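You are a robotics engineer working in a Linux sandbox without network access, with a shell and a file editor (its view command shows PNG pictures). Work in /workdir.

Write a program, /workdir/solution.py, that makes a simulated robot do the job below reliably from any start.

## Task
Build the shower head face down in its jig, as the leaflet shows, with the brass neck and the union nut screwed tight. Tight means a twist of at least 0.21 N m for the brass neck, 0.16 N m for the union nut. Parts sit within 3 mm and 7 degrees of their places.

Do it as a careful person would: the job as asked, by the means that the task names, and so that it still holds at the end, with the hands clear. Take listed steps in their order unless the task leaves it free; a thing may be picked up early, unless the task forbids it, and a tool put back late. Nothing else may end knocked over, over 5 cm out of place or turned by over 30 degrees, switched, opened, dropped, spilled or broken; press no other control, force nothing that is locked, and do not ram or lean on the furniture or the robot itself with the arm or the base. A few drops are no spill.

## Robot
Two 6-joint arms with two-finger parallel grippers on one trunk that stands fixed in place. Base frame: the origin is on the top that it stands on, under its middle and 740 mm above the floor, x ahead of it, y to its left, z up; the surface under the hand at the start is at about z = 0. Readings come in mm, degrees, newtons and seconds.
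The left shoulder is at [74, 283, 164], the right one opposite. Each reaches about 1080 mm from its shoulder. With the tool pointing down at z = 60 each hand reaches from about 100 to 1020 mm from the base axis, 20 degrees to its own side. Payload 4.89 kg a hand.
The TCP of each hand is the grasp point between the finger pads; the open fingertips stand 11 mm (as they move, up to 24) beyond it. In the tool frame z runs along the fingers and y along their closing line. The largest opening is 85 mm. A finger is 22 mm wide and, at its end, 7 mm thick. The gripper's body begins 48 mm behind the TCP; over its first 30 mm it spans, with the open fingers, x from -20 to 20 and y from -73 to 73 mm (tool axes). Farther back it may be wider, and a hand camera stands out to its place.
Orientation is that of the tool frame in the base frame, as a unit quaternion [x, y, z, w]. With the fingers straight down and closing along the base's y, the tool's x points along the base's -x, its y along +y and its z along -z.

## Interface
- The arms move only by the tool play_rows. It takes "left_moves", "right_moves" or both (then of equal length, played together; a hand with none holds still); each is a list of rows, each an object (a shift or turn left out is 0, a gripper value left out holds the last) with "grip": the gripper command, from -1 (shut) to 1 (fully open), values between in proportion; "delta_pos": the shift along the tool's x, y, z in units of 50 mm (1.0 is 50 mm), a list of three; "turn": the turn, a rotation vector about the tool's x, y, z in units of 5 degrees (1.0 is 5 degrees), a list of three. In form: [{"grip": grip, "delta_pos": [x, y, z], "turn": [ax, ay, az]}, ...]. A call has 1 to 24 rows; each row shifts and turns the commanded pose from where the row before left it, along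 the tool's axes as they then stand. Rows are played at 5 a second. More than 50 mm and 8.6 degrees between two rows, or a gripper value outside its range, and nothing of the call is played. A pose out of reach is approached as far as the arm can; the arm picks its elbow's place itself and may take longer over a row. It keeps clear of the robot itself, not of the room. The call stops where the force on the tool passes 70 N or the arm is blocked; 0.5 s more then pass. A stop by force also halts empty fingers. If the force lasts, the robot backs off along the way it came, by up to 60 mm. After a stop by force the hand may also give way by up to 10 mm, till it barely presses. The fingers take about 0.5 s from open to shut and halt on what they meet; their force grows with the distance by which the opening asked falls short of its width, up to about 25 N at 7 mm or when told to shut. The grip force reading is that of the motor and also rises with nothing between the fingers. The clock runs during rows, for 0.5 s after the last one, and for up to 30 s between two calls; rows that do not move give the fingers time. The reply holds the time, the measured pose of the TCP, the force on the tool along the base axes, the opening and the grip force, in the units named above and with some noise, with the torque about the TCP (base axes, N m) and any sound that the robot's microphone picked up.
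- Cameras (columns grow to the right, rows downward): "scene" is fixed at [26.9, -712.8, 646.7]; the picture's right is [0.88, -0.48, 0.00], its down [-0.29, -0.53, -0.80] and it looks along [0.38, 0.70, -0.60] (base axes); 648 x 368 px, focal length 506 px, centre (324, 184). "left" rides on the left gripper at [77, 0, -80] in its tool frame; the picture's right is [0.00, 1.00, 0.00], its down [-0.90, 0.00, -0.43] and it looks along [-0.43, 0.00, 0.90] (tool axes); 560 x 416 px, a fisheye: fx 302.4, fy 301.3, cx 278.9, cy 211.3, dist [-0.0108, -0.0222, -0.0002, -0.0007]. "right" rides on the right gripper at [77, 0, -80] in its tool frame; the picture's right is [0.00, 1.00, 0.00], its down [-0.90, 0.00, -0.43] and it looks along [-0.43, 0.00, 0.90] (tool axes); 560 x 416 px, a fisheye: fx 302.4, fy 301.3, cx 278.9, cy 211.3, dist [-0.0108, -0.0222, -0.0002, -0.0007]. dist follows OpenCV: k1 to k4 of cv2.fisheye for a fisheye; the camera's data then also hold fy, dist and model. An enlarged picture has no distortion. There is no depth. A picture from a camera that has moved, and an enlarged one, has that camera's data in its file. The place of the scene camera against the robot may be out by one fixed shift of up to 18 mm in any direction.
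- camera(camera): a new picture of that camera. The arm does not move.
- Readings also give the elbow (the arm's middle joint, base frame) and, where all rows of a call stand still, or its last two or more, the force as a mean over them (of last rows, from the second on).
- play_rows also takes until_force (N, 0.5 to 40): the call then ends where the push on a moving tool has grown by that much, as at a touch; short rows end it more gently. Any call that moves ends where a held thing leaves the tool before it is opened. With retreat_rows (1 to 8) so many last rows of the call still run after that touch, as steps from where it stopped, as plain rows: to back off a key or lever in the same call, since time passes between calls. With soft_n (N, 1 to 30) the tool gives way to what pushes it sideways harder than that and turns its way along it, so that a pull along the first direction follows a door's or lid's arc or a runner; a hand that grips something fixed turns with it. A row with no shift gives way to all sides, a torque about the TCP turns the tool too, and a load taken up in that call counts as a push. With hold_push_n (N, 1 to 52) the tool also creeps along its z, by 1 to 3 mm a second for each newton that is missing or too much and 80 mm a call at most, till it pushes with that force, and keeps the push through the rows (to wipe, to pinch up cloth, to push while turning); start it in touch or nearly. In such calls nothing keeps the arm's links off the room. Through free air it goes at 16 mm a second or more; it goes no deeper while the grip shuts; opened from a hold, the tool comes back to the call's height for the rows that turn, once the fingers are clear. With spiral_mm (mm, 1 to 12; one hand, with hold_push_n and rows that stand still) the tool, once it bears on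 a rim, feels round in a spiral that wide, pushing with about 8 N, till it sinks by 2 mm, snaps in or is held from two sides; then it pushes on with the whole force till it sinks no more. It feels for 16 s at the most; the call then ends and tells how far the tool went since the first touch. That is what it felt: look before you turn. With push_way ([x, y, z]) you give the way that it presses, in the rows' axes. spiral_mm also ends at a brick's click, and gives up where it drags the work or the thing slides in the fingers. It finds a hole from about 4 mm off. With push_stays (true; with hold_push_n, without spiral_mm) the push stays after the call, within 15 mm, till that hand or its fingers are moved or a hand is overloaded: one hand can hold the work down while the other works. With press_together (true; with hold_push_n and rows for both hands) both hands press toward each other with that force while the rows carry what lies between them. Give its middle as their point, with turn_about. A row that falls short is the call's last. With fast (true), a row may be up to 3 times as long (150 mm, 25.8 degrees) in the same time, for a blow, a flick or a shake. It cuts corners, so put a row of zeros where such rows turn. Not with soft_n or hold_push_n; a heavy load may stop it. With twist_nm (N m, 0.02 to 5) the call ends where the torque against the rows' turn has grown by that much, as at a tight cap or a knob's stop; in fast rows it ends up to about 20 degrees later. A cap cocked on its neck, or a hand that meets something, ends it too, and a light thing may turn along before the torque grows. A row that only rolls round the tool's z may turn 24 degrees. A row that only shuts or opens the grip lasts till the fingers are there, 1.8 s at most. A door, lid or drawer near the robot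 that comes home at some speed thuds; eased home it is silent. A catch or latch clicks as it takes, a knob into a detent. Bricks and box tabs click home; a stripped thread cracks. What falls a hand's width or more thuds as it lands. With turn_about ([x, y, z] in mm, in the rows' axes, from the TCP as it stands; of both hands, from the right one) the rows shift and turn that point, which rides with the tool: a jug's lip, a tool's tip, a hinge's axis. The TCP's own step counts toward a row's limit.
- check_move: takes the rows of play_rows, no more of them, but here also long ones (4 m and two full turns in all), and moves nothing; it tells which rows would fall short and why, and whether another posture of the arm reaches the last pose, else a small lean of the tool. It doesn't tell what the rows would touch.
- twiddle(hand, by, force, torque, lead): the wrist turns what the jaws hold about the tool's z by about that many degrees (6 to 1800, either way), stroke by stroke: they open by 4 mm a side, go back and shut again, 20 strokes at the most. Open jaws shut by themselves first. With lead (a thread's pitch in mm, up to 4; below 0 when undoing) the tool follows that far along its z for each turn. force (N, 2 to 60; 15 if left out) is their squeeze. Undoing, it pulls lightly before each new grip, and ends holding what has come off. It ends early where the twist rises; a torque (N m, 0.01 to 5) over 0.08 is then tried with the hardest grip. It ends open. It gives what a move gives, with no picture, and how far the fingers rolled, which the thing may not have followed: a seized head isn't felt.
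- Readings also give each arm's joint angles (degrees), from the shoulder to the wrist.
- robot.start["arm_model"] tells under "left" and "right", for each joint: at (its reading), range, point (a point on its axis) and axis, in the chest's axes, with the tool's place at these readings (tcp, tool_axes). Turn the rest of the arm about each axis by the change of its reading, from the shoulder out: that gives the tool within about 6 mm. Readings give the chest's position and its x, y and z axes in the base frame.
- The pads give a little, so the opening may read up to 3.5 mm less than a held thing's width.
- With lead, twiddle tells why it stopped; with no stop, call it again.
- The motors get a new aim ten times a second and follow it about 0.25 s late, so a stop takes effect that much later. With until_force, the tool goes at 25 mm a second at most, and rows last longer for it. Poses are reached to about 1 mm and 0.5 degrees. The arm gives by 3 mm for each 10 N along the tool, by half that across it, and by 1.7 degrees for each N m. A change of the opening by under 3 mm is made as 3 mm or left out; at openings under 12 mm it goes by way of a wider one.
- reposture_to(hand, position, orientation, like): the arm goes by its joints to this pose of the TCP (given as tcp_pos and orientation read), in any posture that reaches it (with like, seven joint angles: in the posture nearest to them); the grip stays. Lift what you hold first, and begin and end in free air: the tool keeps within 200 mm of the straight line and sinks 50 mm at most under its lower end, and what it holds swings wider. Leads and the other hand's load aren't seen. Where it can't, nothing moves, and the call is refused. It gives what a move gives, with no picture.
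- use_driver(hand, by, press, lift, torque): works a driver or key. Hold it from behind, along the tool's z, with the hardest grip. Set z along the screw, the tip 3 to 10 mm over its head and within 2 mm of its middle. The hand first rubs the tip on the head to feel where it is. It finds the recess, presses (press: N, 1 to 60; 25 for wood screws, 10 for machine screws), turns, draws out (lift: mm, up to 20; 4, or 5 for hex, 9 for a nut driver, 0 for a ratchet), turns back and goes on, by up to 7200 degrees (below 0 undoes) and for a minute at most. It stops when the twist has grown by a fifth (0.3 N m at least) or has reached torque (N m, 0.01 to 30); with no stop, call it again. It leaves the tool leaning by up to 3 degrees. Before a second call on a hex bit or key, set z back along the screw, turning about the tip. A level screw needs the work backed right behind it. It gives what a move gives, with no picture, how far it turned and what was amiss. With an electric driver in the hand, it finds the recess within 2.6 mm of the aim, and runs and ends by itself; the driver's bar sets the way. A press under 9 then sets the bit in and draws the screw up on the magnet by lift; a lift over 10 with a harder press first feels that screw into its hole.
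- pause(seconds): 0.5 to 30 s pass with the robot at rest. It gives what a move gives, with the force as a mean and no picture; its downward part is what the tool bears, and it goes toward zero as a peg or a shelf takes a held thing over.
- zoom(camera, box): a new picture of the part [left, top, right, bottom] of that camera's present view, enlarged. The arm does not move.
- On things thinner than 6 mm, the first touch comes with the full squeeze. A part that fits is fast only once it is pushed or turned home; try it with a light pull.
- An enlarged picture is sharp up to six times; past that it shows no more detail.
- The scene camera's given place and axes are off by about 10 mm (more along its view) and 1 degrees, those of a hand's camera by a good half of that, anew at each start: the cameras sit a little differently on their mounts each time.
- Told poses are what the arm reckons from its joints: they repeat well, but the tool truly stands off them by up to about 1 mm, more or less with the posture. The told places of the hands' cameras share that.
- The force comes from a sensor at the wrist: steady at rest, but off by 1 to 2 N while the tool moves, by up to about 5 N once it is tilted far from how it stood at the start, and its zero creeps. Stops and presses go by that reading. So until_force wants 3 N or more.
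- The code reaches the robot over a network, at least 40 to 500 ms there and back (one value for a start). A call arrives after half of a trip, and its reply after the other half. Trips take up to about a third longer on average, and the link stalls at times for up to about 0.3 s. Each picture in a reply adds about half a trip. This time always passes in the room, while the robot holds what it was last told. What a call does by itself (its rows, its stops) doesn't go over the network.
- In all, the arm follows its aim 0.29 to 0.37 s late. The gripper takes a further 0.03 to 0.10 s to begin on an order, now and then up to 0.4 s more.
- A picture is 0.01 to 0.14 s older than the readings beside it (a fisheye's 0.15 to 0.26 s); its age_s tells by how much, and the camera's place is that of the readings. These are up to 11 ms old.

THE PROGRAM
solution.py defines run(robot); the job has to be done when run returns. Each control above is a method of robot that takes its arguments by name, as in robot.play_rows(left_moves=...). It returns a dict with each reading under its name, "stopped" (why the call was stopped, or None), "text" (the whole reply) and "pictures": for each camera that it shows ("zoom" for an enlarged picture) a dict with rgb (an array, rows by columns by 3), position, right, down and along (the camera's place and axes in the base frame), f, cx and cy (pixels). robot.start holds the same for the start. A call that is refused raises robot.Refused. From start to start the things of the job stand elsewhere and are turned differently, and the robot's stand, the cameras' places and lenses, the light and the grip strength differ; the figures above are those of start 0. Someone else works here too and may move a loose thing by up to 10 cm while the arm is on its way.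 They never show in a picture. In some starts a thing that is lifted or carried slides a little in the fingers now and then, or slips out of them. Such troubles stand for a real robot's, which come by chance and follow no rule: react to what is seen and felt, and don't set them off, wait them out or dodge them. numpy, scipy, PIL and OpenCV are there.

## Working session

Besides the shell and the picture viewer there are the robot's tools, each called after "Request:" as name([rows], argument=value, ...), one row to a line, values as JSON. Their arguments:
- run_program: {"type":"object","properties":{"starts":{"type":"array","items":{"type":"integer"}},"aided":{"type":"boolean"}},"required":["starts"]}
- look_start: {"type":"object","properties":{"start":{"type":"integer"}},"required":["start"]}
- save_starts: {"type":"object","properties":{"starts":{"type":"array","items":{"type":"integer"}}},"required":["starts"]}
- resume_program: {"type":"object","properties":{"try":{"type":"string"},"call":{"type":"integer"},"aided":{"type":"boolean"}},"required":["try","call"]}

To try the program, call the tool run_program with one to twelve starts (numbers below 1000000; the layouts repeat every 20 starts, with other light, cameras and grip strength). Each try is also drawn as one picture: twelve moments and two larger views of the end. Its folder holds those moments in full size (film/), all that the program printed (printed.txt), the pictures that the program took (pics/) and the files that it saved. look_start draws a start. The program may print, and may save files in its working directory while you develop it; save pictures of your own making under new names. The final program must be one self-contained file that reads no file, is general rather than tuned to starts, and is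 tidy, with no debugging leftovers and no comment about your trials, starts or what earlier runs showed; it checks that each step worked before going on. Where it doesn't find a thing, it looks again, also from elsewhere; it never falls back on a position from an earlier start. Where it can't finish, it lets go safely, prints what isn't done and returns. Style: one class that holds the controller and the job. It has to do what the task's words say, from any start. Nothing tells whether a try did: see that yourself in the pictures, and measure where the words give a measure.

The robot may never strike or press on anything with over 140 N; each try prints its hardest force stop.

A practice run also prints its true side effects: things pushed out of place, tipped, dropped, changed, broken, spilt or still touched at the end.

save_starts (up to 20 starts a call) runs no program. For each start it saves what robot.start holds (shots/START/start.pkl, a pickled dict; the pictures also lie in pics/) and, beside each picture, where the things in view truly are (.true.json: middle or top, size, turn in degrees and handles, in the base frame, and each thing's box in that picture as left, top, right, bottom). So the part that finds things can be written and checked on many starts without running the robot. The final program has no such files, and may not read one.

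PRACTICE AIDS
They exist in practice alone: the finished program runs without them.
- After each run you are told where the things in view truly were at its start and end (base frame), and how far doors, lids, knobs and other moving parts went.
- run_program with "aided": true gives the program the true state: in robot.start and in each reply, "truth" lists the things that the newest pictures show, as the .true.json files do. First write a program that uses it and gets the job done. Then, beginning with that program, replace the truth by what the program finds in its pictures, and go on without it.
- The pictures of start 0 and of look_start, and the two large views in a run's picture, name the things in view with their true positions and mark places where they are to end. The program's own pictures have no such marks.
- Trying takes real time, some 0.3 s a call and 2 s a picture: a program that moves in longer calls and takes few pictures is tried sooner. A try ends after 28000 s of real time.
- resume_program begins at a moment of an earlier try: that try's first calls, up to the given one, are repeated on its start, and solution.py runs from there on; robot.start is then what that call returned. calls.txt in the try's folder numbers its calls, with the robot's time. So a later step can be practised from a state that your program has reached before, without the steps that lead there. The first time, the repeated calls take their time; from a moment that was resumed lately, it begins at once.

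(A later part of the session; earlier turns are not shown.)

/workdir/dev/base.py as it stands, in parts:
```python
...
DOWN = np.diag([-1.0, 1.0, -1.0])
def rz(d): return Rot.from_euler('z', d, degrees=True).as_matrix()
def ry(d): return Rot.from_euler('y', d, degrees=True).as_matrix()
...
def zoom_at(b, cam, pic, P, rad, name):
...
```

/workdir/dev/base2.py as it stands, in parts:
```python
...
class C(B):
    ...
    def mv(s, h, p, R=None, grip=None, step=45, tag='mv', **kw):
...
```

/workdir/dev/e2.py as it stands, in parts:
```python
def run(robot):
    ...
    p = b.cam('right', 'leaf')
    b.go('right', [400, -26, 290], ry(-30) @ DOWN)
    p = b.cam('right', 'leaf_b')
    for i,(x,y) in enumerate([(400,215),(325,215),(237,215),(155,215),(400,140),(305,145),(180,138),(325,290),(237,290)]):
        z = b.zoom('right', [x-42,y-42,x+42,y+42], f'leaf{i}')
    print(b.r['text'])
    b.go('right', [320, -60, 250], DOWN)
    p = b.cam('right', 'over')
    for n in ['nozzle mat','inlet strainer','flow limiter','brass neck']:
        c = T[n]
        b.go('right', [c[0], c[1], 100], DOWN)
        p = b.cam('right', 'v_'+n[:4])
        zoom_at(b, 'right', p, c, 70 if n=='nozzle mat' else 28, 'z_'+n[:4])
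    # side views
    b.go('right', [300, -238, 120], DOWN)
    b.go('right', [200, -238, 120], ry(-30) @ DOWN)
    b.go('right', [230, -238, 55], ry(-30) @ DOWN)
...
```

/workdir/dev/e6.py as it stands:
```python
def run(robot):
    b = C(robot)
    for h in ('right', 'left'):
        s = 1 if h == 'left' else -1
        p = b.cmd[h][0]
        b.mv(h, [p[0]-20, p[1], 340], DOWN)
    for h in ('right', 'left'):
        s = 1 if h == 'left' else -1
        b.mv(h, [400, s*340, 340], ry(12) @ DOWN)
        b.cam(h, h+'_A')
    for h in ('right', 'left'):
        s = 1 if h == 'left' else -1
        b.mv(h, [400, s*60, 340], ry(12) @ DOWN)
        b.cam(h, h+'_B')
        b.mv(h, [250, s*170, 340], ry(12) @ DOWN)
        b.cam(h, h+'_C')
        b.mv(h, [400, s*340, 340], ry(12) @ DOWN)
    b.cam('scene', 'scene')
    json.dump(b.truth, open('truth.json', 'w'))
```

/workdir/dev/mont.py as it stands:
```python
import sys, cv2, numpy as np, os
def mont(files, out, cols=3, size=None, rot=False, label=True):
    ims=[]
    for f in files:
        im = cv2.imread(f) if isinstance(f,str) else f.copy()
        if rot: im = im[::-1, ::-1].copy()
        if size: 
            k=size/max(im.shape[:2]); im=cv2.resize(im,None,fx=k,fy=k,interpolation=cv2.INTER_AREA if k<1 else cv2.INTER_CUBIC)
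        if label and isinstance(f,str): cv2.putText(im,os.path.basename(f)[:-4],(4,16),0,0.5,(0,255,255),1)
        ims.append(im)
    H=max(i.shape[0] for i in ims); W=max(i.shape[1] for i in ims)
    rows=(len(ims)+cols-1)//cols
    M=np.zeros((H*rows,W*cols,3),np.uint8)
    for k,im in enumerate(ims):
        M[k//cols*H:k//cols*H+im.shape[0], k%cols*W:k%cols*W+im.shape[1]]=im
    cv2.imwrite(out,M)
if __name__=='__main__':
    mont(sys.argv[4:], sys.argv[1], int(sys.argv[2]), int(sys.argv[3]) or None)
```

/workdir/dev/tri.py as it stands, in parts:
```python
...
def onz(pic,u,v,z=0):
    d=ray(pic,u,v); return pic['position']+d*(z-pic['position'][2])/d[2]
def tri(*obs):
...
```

View /workdir/tmp/m.png

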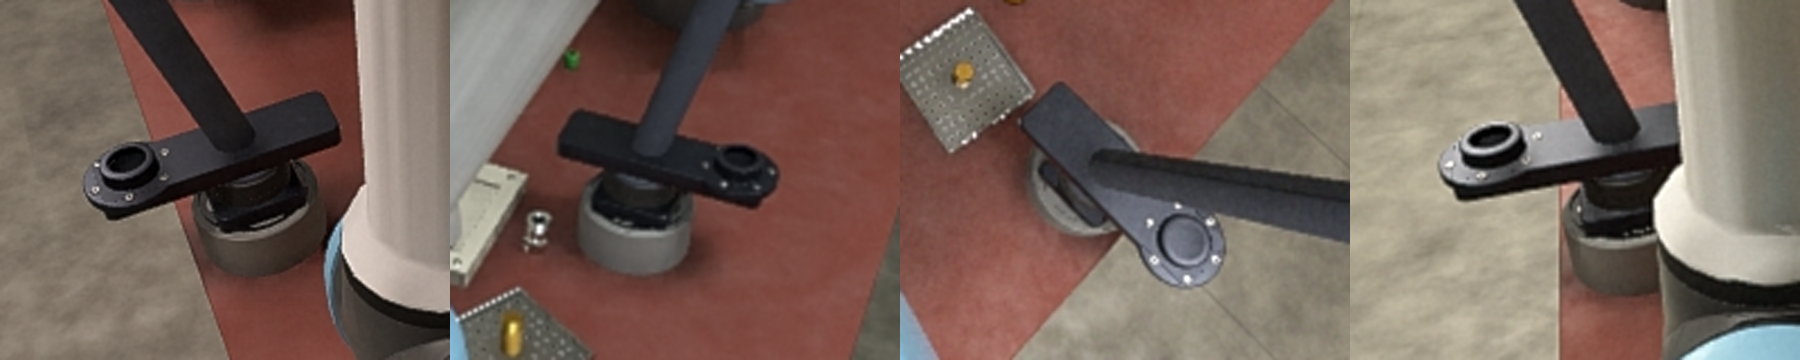

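```bash
cd /workdir
cat > dev/vis.py <<'EOF'
import cv2
import numpy as np
from scipy.spatial.transform import Rotation

# Half sections in mm, origin at the middle of the foot.  "round" is turned about z and "square" is swept round a
# square; each is a closed polygon of (radius or half width, height, 1 where that corner shows as an edge).
# "dots" are flat discs: (x, y, z, radius).
def _grid(z, clear):
    return [(x, y, z, 1.7) for x in range(-40, 41, 10) for y in range(-40, 41, 10) if np.hypot(x, y) > clear]

SHAPES = {
    "jig": dict(square=[(0, 0, 0), (75.2, 0, 1), (75.2, 17, 1), (52, 17, 0), (50.5, 15.5, 0), (50.5, 12, 0), (0, 12, 0)]),
    "plate": dict(round=[(0, 2, 0), (9, 2, 0), (9, 37, 1), (7.5, 38.5, 1), (0, 38.5, 0)],
                  square=[(0, 0, 0), (50, 0, 1), (50, 8, 1), (48, 8, 0), (46, 2, 0), (0, 2, 0)], dots=_grid(2, 17)),
    "mat": dict(round=[(9.5, 0, 0), (15, 0, 0), (15, 12.5, 1), (14, 13.5, 0), (9.5, 13.5, 1)],
                square=[(15, 0, 0), (45.5, 0, 1), (45.5, 2.5, 1), (15, 2.5, 0)], dots=_grid(2.5, 17)),
    "cover": dict(round=[(9.5, 4, 0), (24, 4, 0), (24, 19.6, 1), (22, 21.6, 1), (9.5, 21.6, 1)],
                  square=[(24, 4, 0), (50, 4, 1), (50, 6, 1), (24, 6, 0)]),
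    "neck": dict(round=[(0, 0, 0), (15, 0, 0), (15, 13, 0), (14, 13.5, 0), (14, 22, 1), (13, 23, 1), (8.6, 23, 1), (7.4, 21.8, 1), (7.4, 14, 0), (0, 14, 0)]),
    "limiter": dict(round=[(0, 0, 0), (6, 0, 0), (7, 1, 1), (7, 3.2, 1), (7, 4.8, 1), (7, 16, 1), (6, 17, 1), (4, 17.2, 1), (0, 17.2, 0)]),
    "ball": dict(round=[(0, 0, 0), (9, 0, 0), (12.5, 9, 0), (10, 16, 1), (10, 26, 0), (10.5, 26, 1), (10.5, 32, 1), (9.5, 33, 1), (8.3, 33, 1), (7.2, 32, 1), (7.2, 25, 0), (0, 25, 0)]),
    "nut": dict(round=[(14, 0, 0), (18, 0, 0), (18, 24, 0), (17.3, 25, 1), (10.7, 25, 1), (10.7, 23, 0), (14, 20, 0)]),
    "strainer": dict(round=[(0, 0, 0), (6, 0, 0), (6.6, 1, 1), (6.6, 7.4, 0), (10, 7.4, 1), (10, 9.6, 1), (7, 10, 1), (7, 17, 1), (4, 20, 1), (0, 20, 0)]),
}

def frame(position=(0, 0, 0), turn=(0, 0, 0)):
    """A 4 x 4 pose from a position in mm and a rotation vector in degrees."""
    pose = np.eye(4)
    pose[:3, :3] = Rotation.from_rotvec(turn, degrees=True).as_matrix()
    pose[:3, 3] = position
    return pose

def nudge(step):
    return frame(step[:3], step[3:])

def twist(pose):
    """The position and the rotation vector of a pose, as six numbers."""
    return np.r_[pose[:3, 3], Rotation.from_matrix(pose[:3, :3]).as_rotvec(degrees=True)]

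def apply(pose, points):
    return np.asarray(points, float) @ np.swapaxes(pose[..., :3, :3], -1, -2) + (pose[..., None, :3, 3] if pose.ndim > 2 else pose[:3, 3])

inverse = np.linalg.inv

def sample(image, pixels):
    pixels = pixels.astype(np.float32)
    return cv2.remap(image, pixels[..., 0], pixels[..., 1], cv2.INTER_LINEAR, borderMode=cv2.BORDER_REPLICATE)


class Vis:
    def __init__(self):
        self.sections = {}

    def make_view(self, picture, mount, tool=None, width=85):
        told = np.eye(4)
        axes = np.column_stack([picture[key] for key in ("right", "down", "along")])
        told[:3, :3] = Rotation.from_matrix(axes).as_matrix()
        told[:3, 3] = picture["position"]
        return dict(rgb=picture["rgb"].astype(np.float32), told=told, pose=told @ mount, tool=tool, width=width,
                    focal=np.array([picture["f"], picture.get("fy", picture["f"])]),
                    centre=np.array([picture["cx"], picture["cy"]]), dist=picture.get("dist"))

    @staticmethod
    def project(view, points):
        local = (points - view["pose"][:3, 3]) @ view["pose"][:3, :3]
        if view["dist"] is None:
            return local[..., :2] / np.maximum(local[..., 2:], 1) * view["focal"] + view["centre"]
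        off = np.maximum(np.linalg.norm(local[..., :2], axis=-1, keepdims=True), 1e-9)
        angle = np.arctan2(off, local[..., 2:])
        bent = angle * np.polyval([*view["dist"][::-1], 1], np.minimum(angle, 1.3) ** 2)
        return local[..., :2] / off * bent * view["focal"] + view["centre"]

    def inside(self, name, points):
        """Which points (in the thing's own frame) lie within its material."""
        hit = np.zeros(points.shape[:-1], bool)
        for kind, span in (("round", np.hypot(points[..., 0], points[..., 1])), ("square", np.abs(points[..., :2]).max(-1))):
            if kind not in SHAPES[name]:
                continue
            if (name, kind) not in self.sections:
                section = np.zeros((420, 800), np.uint8)
                cv2.fillPoly(section, [np.int32(np.array(SHAPES[name][kind])[:, :2] * 10 + (0.5, 5.5))], 1)
                self.sections[name, kind] = cv2.erode(section, np.ones((3, 3), np.uint8)) > 0
            rows = np.clip(points[..., 2] * 10 + 5.5, 0, 419).astype(int)
            hit |= self.sections[name, kind][rows, np.clip(span * 10 + 0.5, 0, 799).astype(int)]
        return hit

    @staticmethod
    def tip_reach(width):
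        """How far the fingertips stand beyond the TCP at this opening."""
        return np.sqrt(57.2 ** 2 - (width / 2 - 5) ** 2) - 32.4

    def outline(self, name, pose, view, others=()):
        """Points and tangents (in the thing's own frame) along its edges that this view shows."""
        shape, eye = SHAPES[name], apply(inverse(pose), view["pose"][:3, 3])
        points, tangents, ids = [], [], []

        def ring(x, y, z, radius, count, i):
            angle = np.linspace(0, 2 * np.pi, count, endpoint=False)
            cos, sin, zero = np.cos(angle), np.sin(angle), np.zeros(count)
            points.append(np.c_[x + radius * cos, y + radius * sin, z + zero])
            tangents.append(np.c_[-sin, cos, zero]); ids.extend([i] * count)

        def line(start, end, count, i):
            start, end = np.array(start, float), np.array(end, float)
            points.append(start + np.outer(np.linspace(0.04, 0.96, count), end - start))
            tangents.append(np.tile((end - start) / np.linalg.norm(end - start), (count, 1))); ids.extend([i] * count)

        profile = shape.get("round", [])
        for k, (radius, z, shows) in enumerate(profile):
            if shows:
                ring(0, 0, z, radius, 48, f'r{k}')
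        for k, ((r0, z0, _), (r1, z1, shows)) in enumerate(zip(profile, profile[1:])):
            if shows and r0 == r1 and z1 > z0 + 4:
                for side in (-1, 1):
                    angle = np.arctan2(eye[1], eye[0]) + side * np.arccos(min(r0 / np.hypot(*eye[:2]), 1))
                    x, y = r0 * np.cos(angle), r0 * np.sin(angle)
                    line((x, y, z0), (x, y, z1), 8, f'w{k}')
        corners = np.array([(1, 1), (-1, 1), (-1, -1), (1, -1), (1, 1)])
        for k, (half, z, shows) in enumerate(shape.get("square", [])):
            for a, b in zip(corners, corners[1:]) if shows else ():
                line((*a * half, z), (*b * half, z), 30, f's{k}')
        for dot in shape.get("dots", []):
            ring(*dot, 4, 'd')
        points, tangents = np.vstack(points), np.vstack(tangents)

        towards = eye - points
        towards /= np.linalg.norm(towards, axis=1, keepdims=True)
        rays = points[:, None] + towards[:, None] * np.r_[0.3:3:0.3, 3:70:0.8, 70:130:2][:, None]
        hidden = self.inside(name, rays).any(1)
        rays = apply(pose, rays)
        for other, place in others:
            hidden |= self.inside(other, apply(inverse(place), rays)).any(1)
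        if view["tool"] is not None:
            x, y, z = np.moveaxis(apply(inverse(view["tool"]), rays), -1, 0)
            back, out = self.tip_reach(view["width"]) - z, np.abs(y) - view["width"] / 2
            finger = (back > -1) & (np.abs(x) < 12) & (out > 0) & (out < 9 + 0.4 * back)
            linkage = (back > 33) & (np.abs(x) < 21) & (out > 0) & (np.abs(y) < 75)
            hidden |= (finger | linkage | (z < -46) & (np.abs(x) < 40) & (np.abs(y) < 45)).any(1)
        pixels = self.project(view, apply(pose, points))
        hidden |= ((pixels < 4) | (pixels > np.array(view["rgb"].shape[1::-1]) - 5)).any(1)
        self.ids = np.array(ids)[~hidden]
        return points[~hidden], tangents[~hidden]

    def normals(self, view, pose, points, tangents):
        pixels = self.project(view, apply(pose, points))
        along = self.project(view, apply(pose, points + 0.05 * tangents)) - pixels
        along /= np.maximum(np.linalg.norm(along, axis=-1, keepdims=True), 1e-9)
        return pixels, np.stack([along[..., 1], -along[..., 0]], -1)

    def agreement(self, name, poses, view, blur, others=()):
        """For each of these poses, how well the picture's edges run along the thing's outline (-1 to 1)."""
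        if blur not in view:
            smooth = np.log(cv2.GaussianBlur(view["rgb"], (0, 0), blur) + 20)
            gx, gy = (cv2.Sobel(smooth, -1, *axis) * blur / 8 for axis in ((1, 0), (0, 1)))
            energy = (gx * gx + gy * gy).sum(-1) + 0.03 ** 2
            view[blur] = np.dstack([(gx * gx - gy * gy).sum(-1) / energy, 2 * (gx * gy).sum(-1) / energy])
        points, tangents = self.outline(name, poses[len(poses) // 2], view, others)
        scores = np.zeros(len(poses))
        for first in range(0, len(poses) if len(points) > 20 else 0, 500):
            pixels, normal = self.normals(view, poses[first:first + 500], points, tangents)
            field = sample(view[blur], pixels)
            scores[first:first + 500] = (field[..., 0] * (normal[..., 0] ** 2 - normal[..., 1] ** 2)
                                         + field[..., 1] * 2 * normal[..., 0] * normal[..., 1]).mean(1)
        return scores

    def find_edges(self, view, pixels, normal, reach):
        """For each pixel, the offset along its normal to the likeliest edge, and a weight for that edge."""
        if "smooth" not in view:
            view["smooth"] = cv2.GaussianBlur(view["rgb"], (0, 0), 0.8)
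        steps = np.arange(-reach - 1.5, reach + 1.6, 0.5)
        across = pixels[:, None] + normal[:, None] * steps[:, None]
        along = (normal[:, ::-1] * (1, -1))[:, None]
        profile = sum(sample(view["smooth"], across + along * shift) for shift in (-1.5, 0, 1.5)) / 3
        slope = np.linalg.norm(profile[:, 4:] - profile[:, :-4], axis=-1)
        peak = (slope[:, 1:-1] >= slope[:, :-2]) & (slope[:, 1:-1] > slope[:, 2:])
        contrast = slope[:, 1:-1] / (profile[:, 3:-3].mean(-1) + 25)
        strength = contrast ** 2 / (contrast ** 2 + 0.08 ** 2) * peak
        best = (strength * contrast ** 0.25 * np.exp(-(steps[3:-3] / reach) ** 2)).argmax(1)
        rows = np.arange(len(best))
        before, at, after = (slope[rows, best + k] for k in range(3))
        shift = np.clip(0.5 * (before - after) / np.minimum(before - 2 * at + after, -1e-6), -0.5, 0.5)
        return steps[3:-3][best] + 0.5 * shift, strength[rows, best]

    def refine(self, name, pose, view, expected, spread, reaches=(6, 4, 3, 2, 2), others=()):
        """Pulls a pose onto the picture's edges, within `spread` of `expected`; gives it and the share of its outline found."""
        points, tangents = self.outline(name, pose, view, others)
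        if len(points) < 20:
            return pose, 0.0
        spread = np.asarray(spread, float)
        for reach in reaches:
            pixels, normal = self.normals(view, pose, points, tangents)
            offset, strength = self.find_edges(view, pixels, normal, reach)
            moved = self.project(view, apply(pose @ np.array([nudge(step) for step in np.eye(6) * 0.01]), points))
            slopes = ((moved - pixels) * normal).sum(-1).T / 0.01
            astray, step = twist(inverse(expected) @ pose), np.zeros(6)
            for scale in (reach, reach / 2, reach / 4):
                weight = strength / (1 + ((offset - slopes @ step) / scale) ** 2) ** 2 / (0.5 * reach) ** 2
                step = np.linalg.solve(slopes.T * weight @ slopes + np.diag(spread ** -2.0),
                                       slopes.T * weight @ offset - astray / spread ** 2)
            pose = pose @ nudge(step)
        self.last = (pixels, normal, offset - slopes @ step, strength)
        return pose, float(np.mean(strength * np.exp(-(offset - slopes @ step) ** 2 / 1.5)))

    def locate(self, name, view, expected, spans, spread, others=()):
        """Searches `spans` (mm and degrees, about the thing's own axes) round a pose; gives the best pose and its quality."""
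        size = max(corner[0] for kind in ("round", "square") for corner in SHAPES[name].get(kind, []))
        scale = view["focal"][0] / np.linalg.norm(expected[:3, 3] - view["pose"][:3, 3])
        unit = np.r_[1, 1, 1.3, np.full(3, 57 / size)] / scale
        spans, blur = np.asarray(spans, float), 2.0
        while np.prod(2 * np.ceil(spans / (1.5 * blur * unit)) + 1) > 6000:
            blur += 1
        counts = np.ceil(spans / (1.5 * blur * unit)).astype(int)
        grid = np.stack(np.meshgrid(*[np.linspace(-s, s, 2 * n + 1) for s, n in zip(spans, counts)], indexing="ij"), -1).reshape(-1, 6)
        moves = np.tile(np.eye(4), (len(grid), 1, 1))
        moves[:, :3, :3], moves[:, :3, 3] = Rotation.from_rotvec(grid[:, 3:], degrees=True).as_matrix(), grid[:, :3]
        poses = expected @ moves
        scores = self.agreement(name, poses, view, blur, others)
        best = expected, 0.0
        for _ in range(6):
            top = scores.argmax()
            reaches = [r for r in (2 * blur, 1.4 * blur, blur) if r > 4] + [4, 3, 2, 2]
            found = self.refine(name, poses[top], view, expected, spread, reaches, others)
            best = max(best, found, key=lambda item: item[1])
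            scores[(np.abs(grid - grid[top]) < 2.2 * blur * unit).all(1)] = -1
        return self.refine(name, best[0], view, expected, spread, (3, 2, 2), others)
EOF
cat > dev/vtools.py <<'EOF'
import sys, pickle, glob, time
sys.path.insert(0,'/workdir/dev')
from vis import *
from mont import mont
from scipy.ndimage import maximum_filter
np.set_printoptions(suppress=True, linewidth=170, precision=2)
V=Vis()
cal={'right':nudge(np.array([-0.898,-0.578,7.981,0.4,-0.218,0.091])),'left':nudge(np.array([1.457,-3.254,-7.086,0.216,0.072,0.02]))}
def load(f,h):
    d=pickle.load(open(f,'rb')); r=d['r']
    tool=np.eye(4); tool[:3,:3]=Rotation.from_quat(r[h+'_orientation']).as_matrix(); tool[:3,3]=r[h+'_tcp_pos']
    return V.make_view(d['pic'],cal[h],tool,r[h+'_width'])
def overlay(view,items,V=V):
    im=view['rgb'].astype(np.uint8)[...,::-1].copy()
    for name,pose,*o in items:
        P,T=V.outline(name,pose,view,*o)
        if len(P)==0: continue
        px,n=V.normals(view,pose,P,T); off,st=V.find_edges(view,px,n,2)
        for p,o_,s in zip(px,off,st):
            cv2.circle(im,tuple(np.int32(p*16)),16,(0,255,0) if s>.5 and abs(o_)<1 else (0,0,255),-1,cv2.LINE_AA,4)
    return im
def rzmap(view,pose,kind,rs,zs,part):
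    # mean edge strength along rings/squares; part: 'near','far','side','all'
    sm=cv2.GaussianBlur(view['rgb'],(0,0),0.7); gx,gy=cv2.Sobel(sm,-1,1,0)/8,cv2.Sobel(sm,-1,0,1)/8
    eye=apply(inverse(pose),view['pose'][:3,3]); az=np.arctan2(eye[1],eye[0])
    if kind=='round':
        a=az+{'near':np.linspace(-1.2,1.2,50),'far':np.pi+np.linspace(-1.2,1.2,50),'all':np.linspace(0,6.283,80)}[part]
        U=np.c_[np.cos(a),np.sin(a),0*a]; T=np.c_[-np.sin(a),np.cos(a),0*a]
    else:
        a=az if isinstance(part,str) else np.radians(part); a=np.round(a/(np.pi/2))*np.pi/2
        T=np.tile([-np.sin(a),np.cos(a),0],(40,1)); U=np.array([np.cos(a),np.sin(a),0])+T*np.linspace(-.8,.8,40)[:,None]
    S=[]
    for z in zs:
        P=rs[:,None,None]*U+[0,0,z]
        px,n=V.normals(view,pose,P,np.broadcast_to(T,P.shape))
        g=np.linalg.norm(sample(gx,px)*n[...,:1]+sample(gy,px)*n[...,1:],axis=-1)/(sample(sm,px).mean(-1)+25)
        S.append(np.sqrt(g).mean(1))
    return np.array(S)
def peaks(S,rs,zs,n=10):
    pk=np.argwhere(S==maximum_filter(S,9)); pk=sorted(pk,key=lambda k:-S[k[0],k[1]])[:n]
    return ' '.join(f'({rs[j]:.2f},{zs[i]:.2f}:{S[i,j]:.2f})' for i,j in pk)
EOF
cat > dev/t1.py <<'EOF'
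from vtools import *
R='runs/004_start0/'
cases=[('neck','right','bras',344,-298,0),('limiter','right','flow',311,-238,0),('strainer','right','inle',281,-194,0),('mat','right','nozz',396,-161,9),('cover','left','chro',460,299,74),('plate','left','spra',184,130,15),('nut','left','unio',149,12,0),('ball','right','swiv',469,-3,0)]
ims=[]
for n,h,k,x,y,yaw in cases:
    for pre in 'zs':
        try: v=load(R+f'{pre}_{k}.pkl',h)
        except FileNotFoundError: continue
        t=time.time()
        sq='square' in SHAPES[n]
        p,q=V.locate(n,v,frame((x+2,y-2,0),(0,0,yaw+3*sq)),[6,6,0,0,0,8*sq],[20,20,1,.3,.3,30 if sq else .01])
        print(n,pre,twist(p),round(q,2),round(time.time()-t,2))
        if pre=='z' or n=='ball': ims.append(overlay(v,[(n,p)]))
mont(ims,'tmp/m.png',4,500)
EOF
python3 dev/t1.py
```

```text
neck z [ 344.34 -298.98    0.18   -0.21    0.08   -0.  ] 0.72 0.13
neck s [ 344.2  -298.49    0.1    -0.18    0.08   -0.  ] 0.79 0.1
limiter z [ 310.42 -239.07    0.5    -0.29    0.26    0.  ] 0.82 0.14
limiter s [ 310.6  -239.18    0.21   -0.13    0.15    0.  ] 0.85 0.13
strainer z [ 281.1  -195.19    0.15   -0.28    0.18   -0.  ] 0.83 0.13
strainer s [ 281.3  -195.14   -0.02   -0.15   -0.12    0.  ] 0.83 0.13
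mat z [ 396.49 -161.48    0.62   -0.28    0.06    8.96] 0.7 0.6
mat s [ 396.49 -161.65   -0.1    -0.24   -0.17    8.77] 0.73 0.44
cover z [459.8  298.89   0.15  -0.13   0.28  73.65] 0.67 0.22
cover s [459.96 299.65  -0.07   0.07   0.07  73.06] 0.66 0.22
plate z [184.53 130.09   0.97  -0.13  -0.68  15.34] 0.74 0.37
plate s [184.64 130.62   0.34  -0.09  -0.99  15.23] 0.53 0.38
nut z [146.8   12.32   4.57   0.03  -0.2   -0.  ] 0.88 0.07
nut s [147.06  12.62   3.12   0.03  -0.08  -0.  ] 0.92 0.06
ball s [470.76  -3.16  -1.54  -0.07   0.04  -0.  ] 0.45 0.13
```

View /workdir/tmp/m.png

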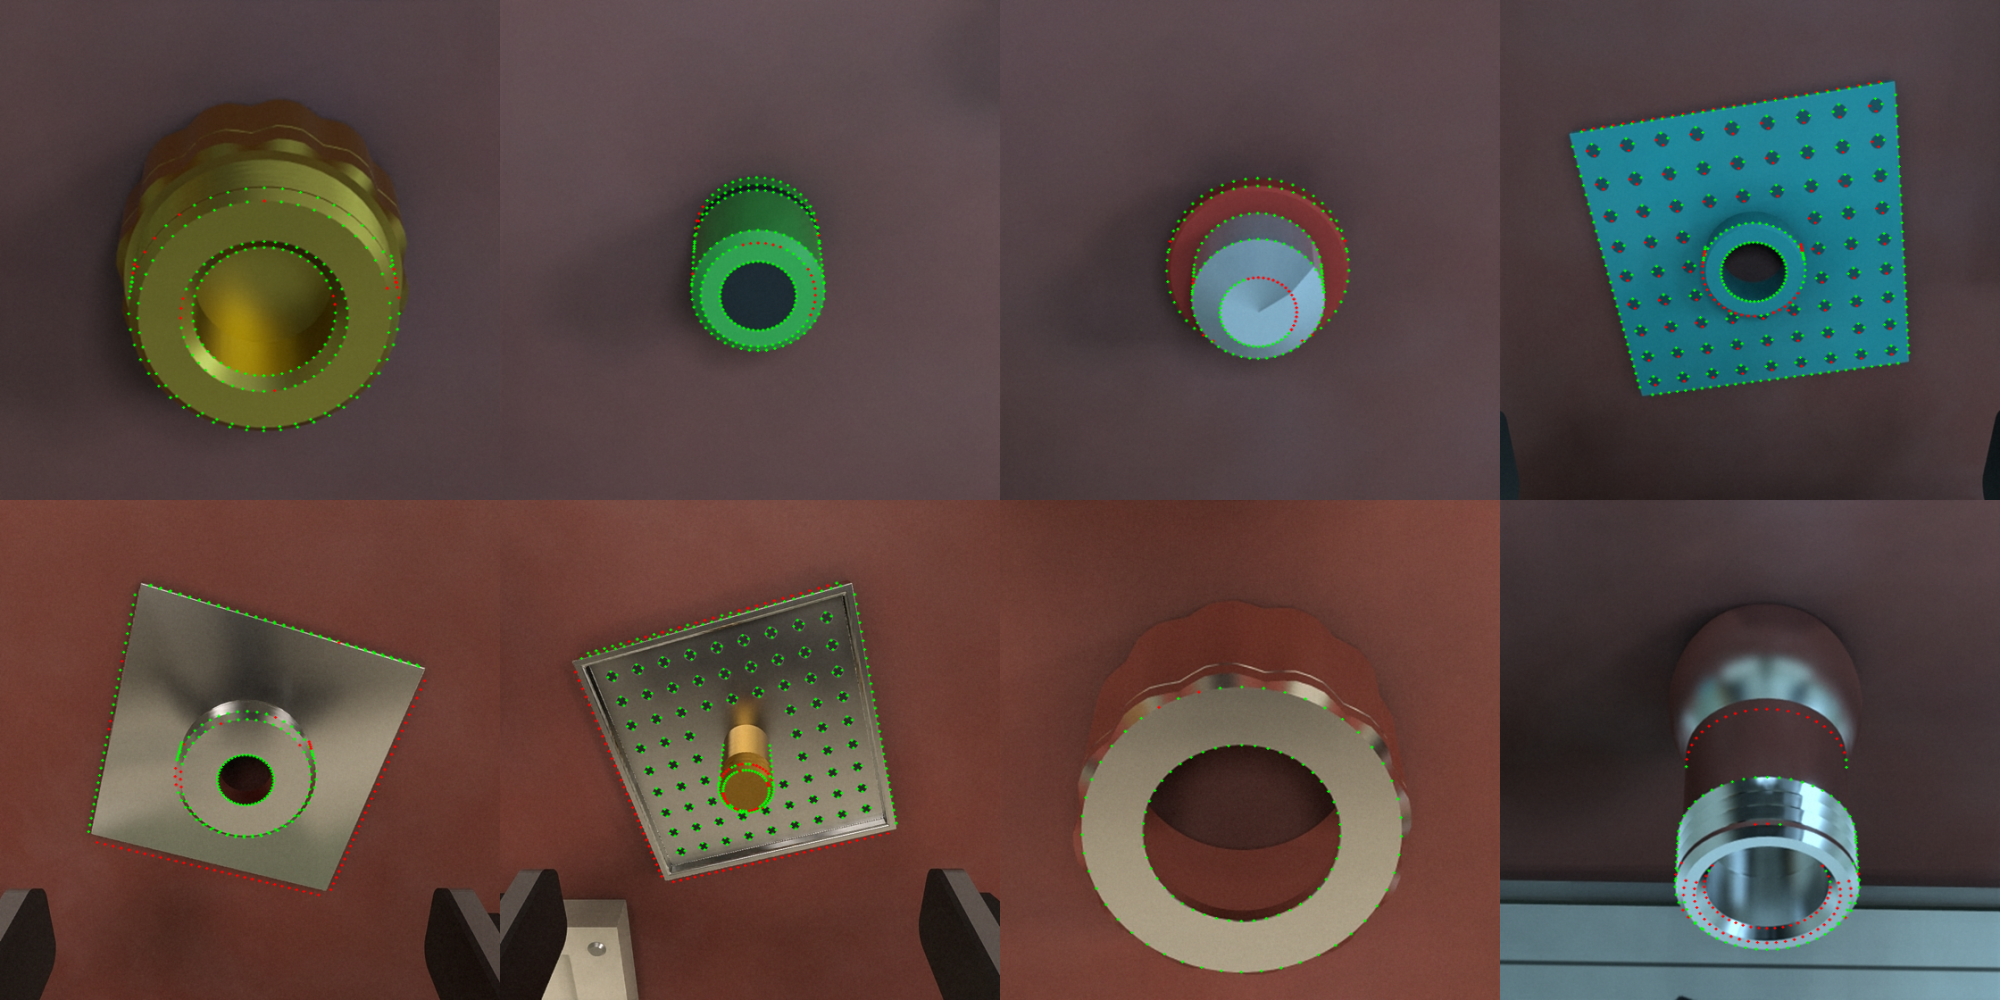

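```bash
cd /workdir
cat > dev/e7.py <<'EOF'
def run(robot):
    b = C(robot)
    b.mv('right', [450, -300, 300], DOWN); b.mv('left', [400, 400, 300], DOWN)
    T = {k: np.array(v['centre']) for k, v in b.truth.items()}
    T['jig'] = np.array([323.3, -0.4, 15])
    def views(h, n, yaw, rad):
        c = T[n]
        for i, (d, pitch, dy) in enumerate([(260, 0, 0), (150, 25, 0), (125, 0, 0), (135, 0, 70), (150, -20, 0), (160, -35, 0)]):
            if rad > 60: d += 25
            R = rz(yaw+dy) @ ry(pitch) @ DOWN
            cam = c - d*(R @ [-0.43, 0, 0.903])
            p = cam - R @ [77, 0, -80]
            p[2] = max(p[2], 58)
            if i == 0: b.mv(h, [b.cmd[h][0][0], b.cmd[h][0][1], 200])
            b.mv(h, p, R)
            pic = b.cam(h, 'x'); zoom_at(b, h, pic, c, rad, f'g_{n[:4]}_{i}')
    views('right', 'swivel ball', 0, 26)
    views('right', 'jig', 0, 100)
    views('right', 'nozzle mat', 0, 66)
    views('right', 'inlet strainer', 100, 22)
    views('right', 'flow limiter', 100, 22)
    views('right', 'brass neck', 100, 26)
    b.mv('right', [400, -350, 250], DOWN)
    views('left', 'chrome cover', -30, 72)
    views('left', 'spray plate', -120, 72)
    views('left', 'union nut', -150, 28)
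EOF
cat dev/base.py dev/base2.py dev/e7.py > solution.py
```

```text
(no output)
```

Request:
run_program(starts=[0])

```text
start 0: the program crashed; ended at 4 s after 2 calls; force stops 0; side effects: none; picture: runs/009_start0/film.png
truly, at the start (base frame, mm): spray plate middle [184.0, 130.0, 19.0], turned 105.0 degrees; nozzle mat middle [396.0, -161.0, 7.0], turned 99.0 degrees; chrome cover middle [460.0, 299.0, 11.0], turned 74.0 degrees; flow limiter middle [311.0, -238.0, 9.0], turned 122.0 degrees; swivel ball middle [469.0, -3.0, 17.0], turned 51.0 degrees; inlet strainer middle [281.0, -194.0, 10.0], turned -147.0 degrees; brass neck middle [344.0, -298.0, 12.0], turned 4.0 degrees; union nut middle [149.0, 12.0, 13.0], turned 142.0 degrees; shower head leaflet middle [607.0, -26.0, 133.0], turned -91.0 degrees
truly, at the end (base frame, mm): spray plate middle [184.0, 130.0, 19.0], turned 105.0 degrees; nozzle mat middle [396.0, -161.0, 7.0], turned 99.0 degrees; chrome cover middle [460.0, 299.0, 11.0], turned 74.0 degrees; flow limiter middle [311.0, -238.0, 9.0], turned 122.0 degrees; swivel ball middle [469.0, -3.0, 17.0], turned 51.0 degrees; inlet strainer middle [281.0, -194.0, 10.0], turned -147.0 degrees; brass neck middle [344.0, -298.0, 12.0], turned 4.0 degrees; union nut middle [149.0, 12.0, 13.0], turned 142.0 degrees; shower head leaflet middle [607.0, -26.0, 133.0], turned -91.0 degrees
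mv         t1.4 p[ 450.  -300.3  299.8] rot[ 0.3 -0.1  0. ] F[0.1, 0.4, 0.1] M[-0.05, 0.03, -0.02] w85.3 g0.0 j6 -2.3  
mv         t3.5 p[399.9 399.5 299.7] rot[ 0.  -0.2 -0.1] F[0.9, 0.0, 0.4] M[0.01, 0.14, 0.01] w85.3 g0.0 j6 -19.8  
Traceback (most recent call last):
  File "solution.py", line 124, in run
    views('right', 'swivel ball', 0, 26)
    ~~~~~^^^^^^^^^^^^^^^^^^^^^^^^^^^^^^^
  File "solution.py", line 114, in views
    c = T[n]
        ~^^^
KeyError: 'swivel ball'
```

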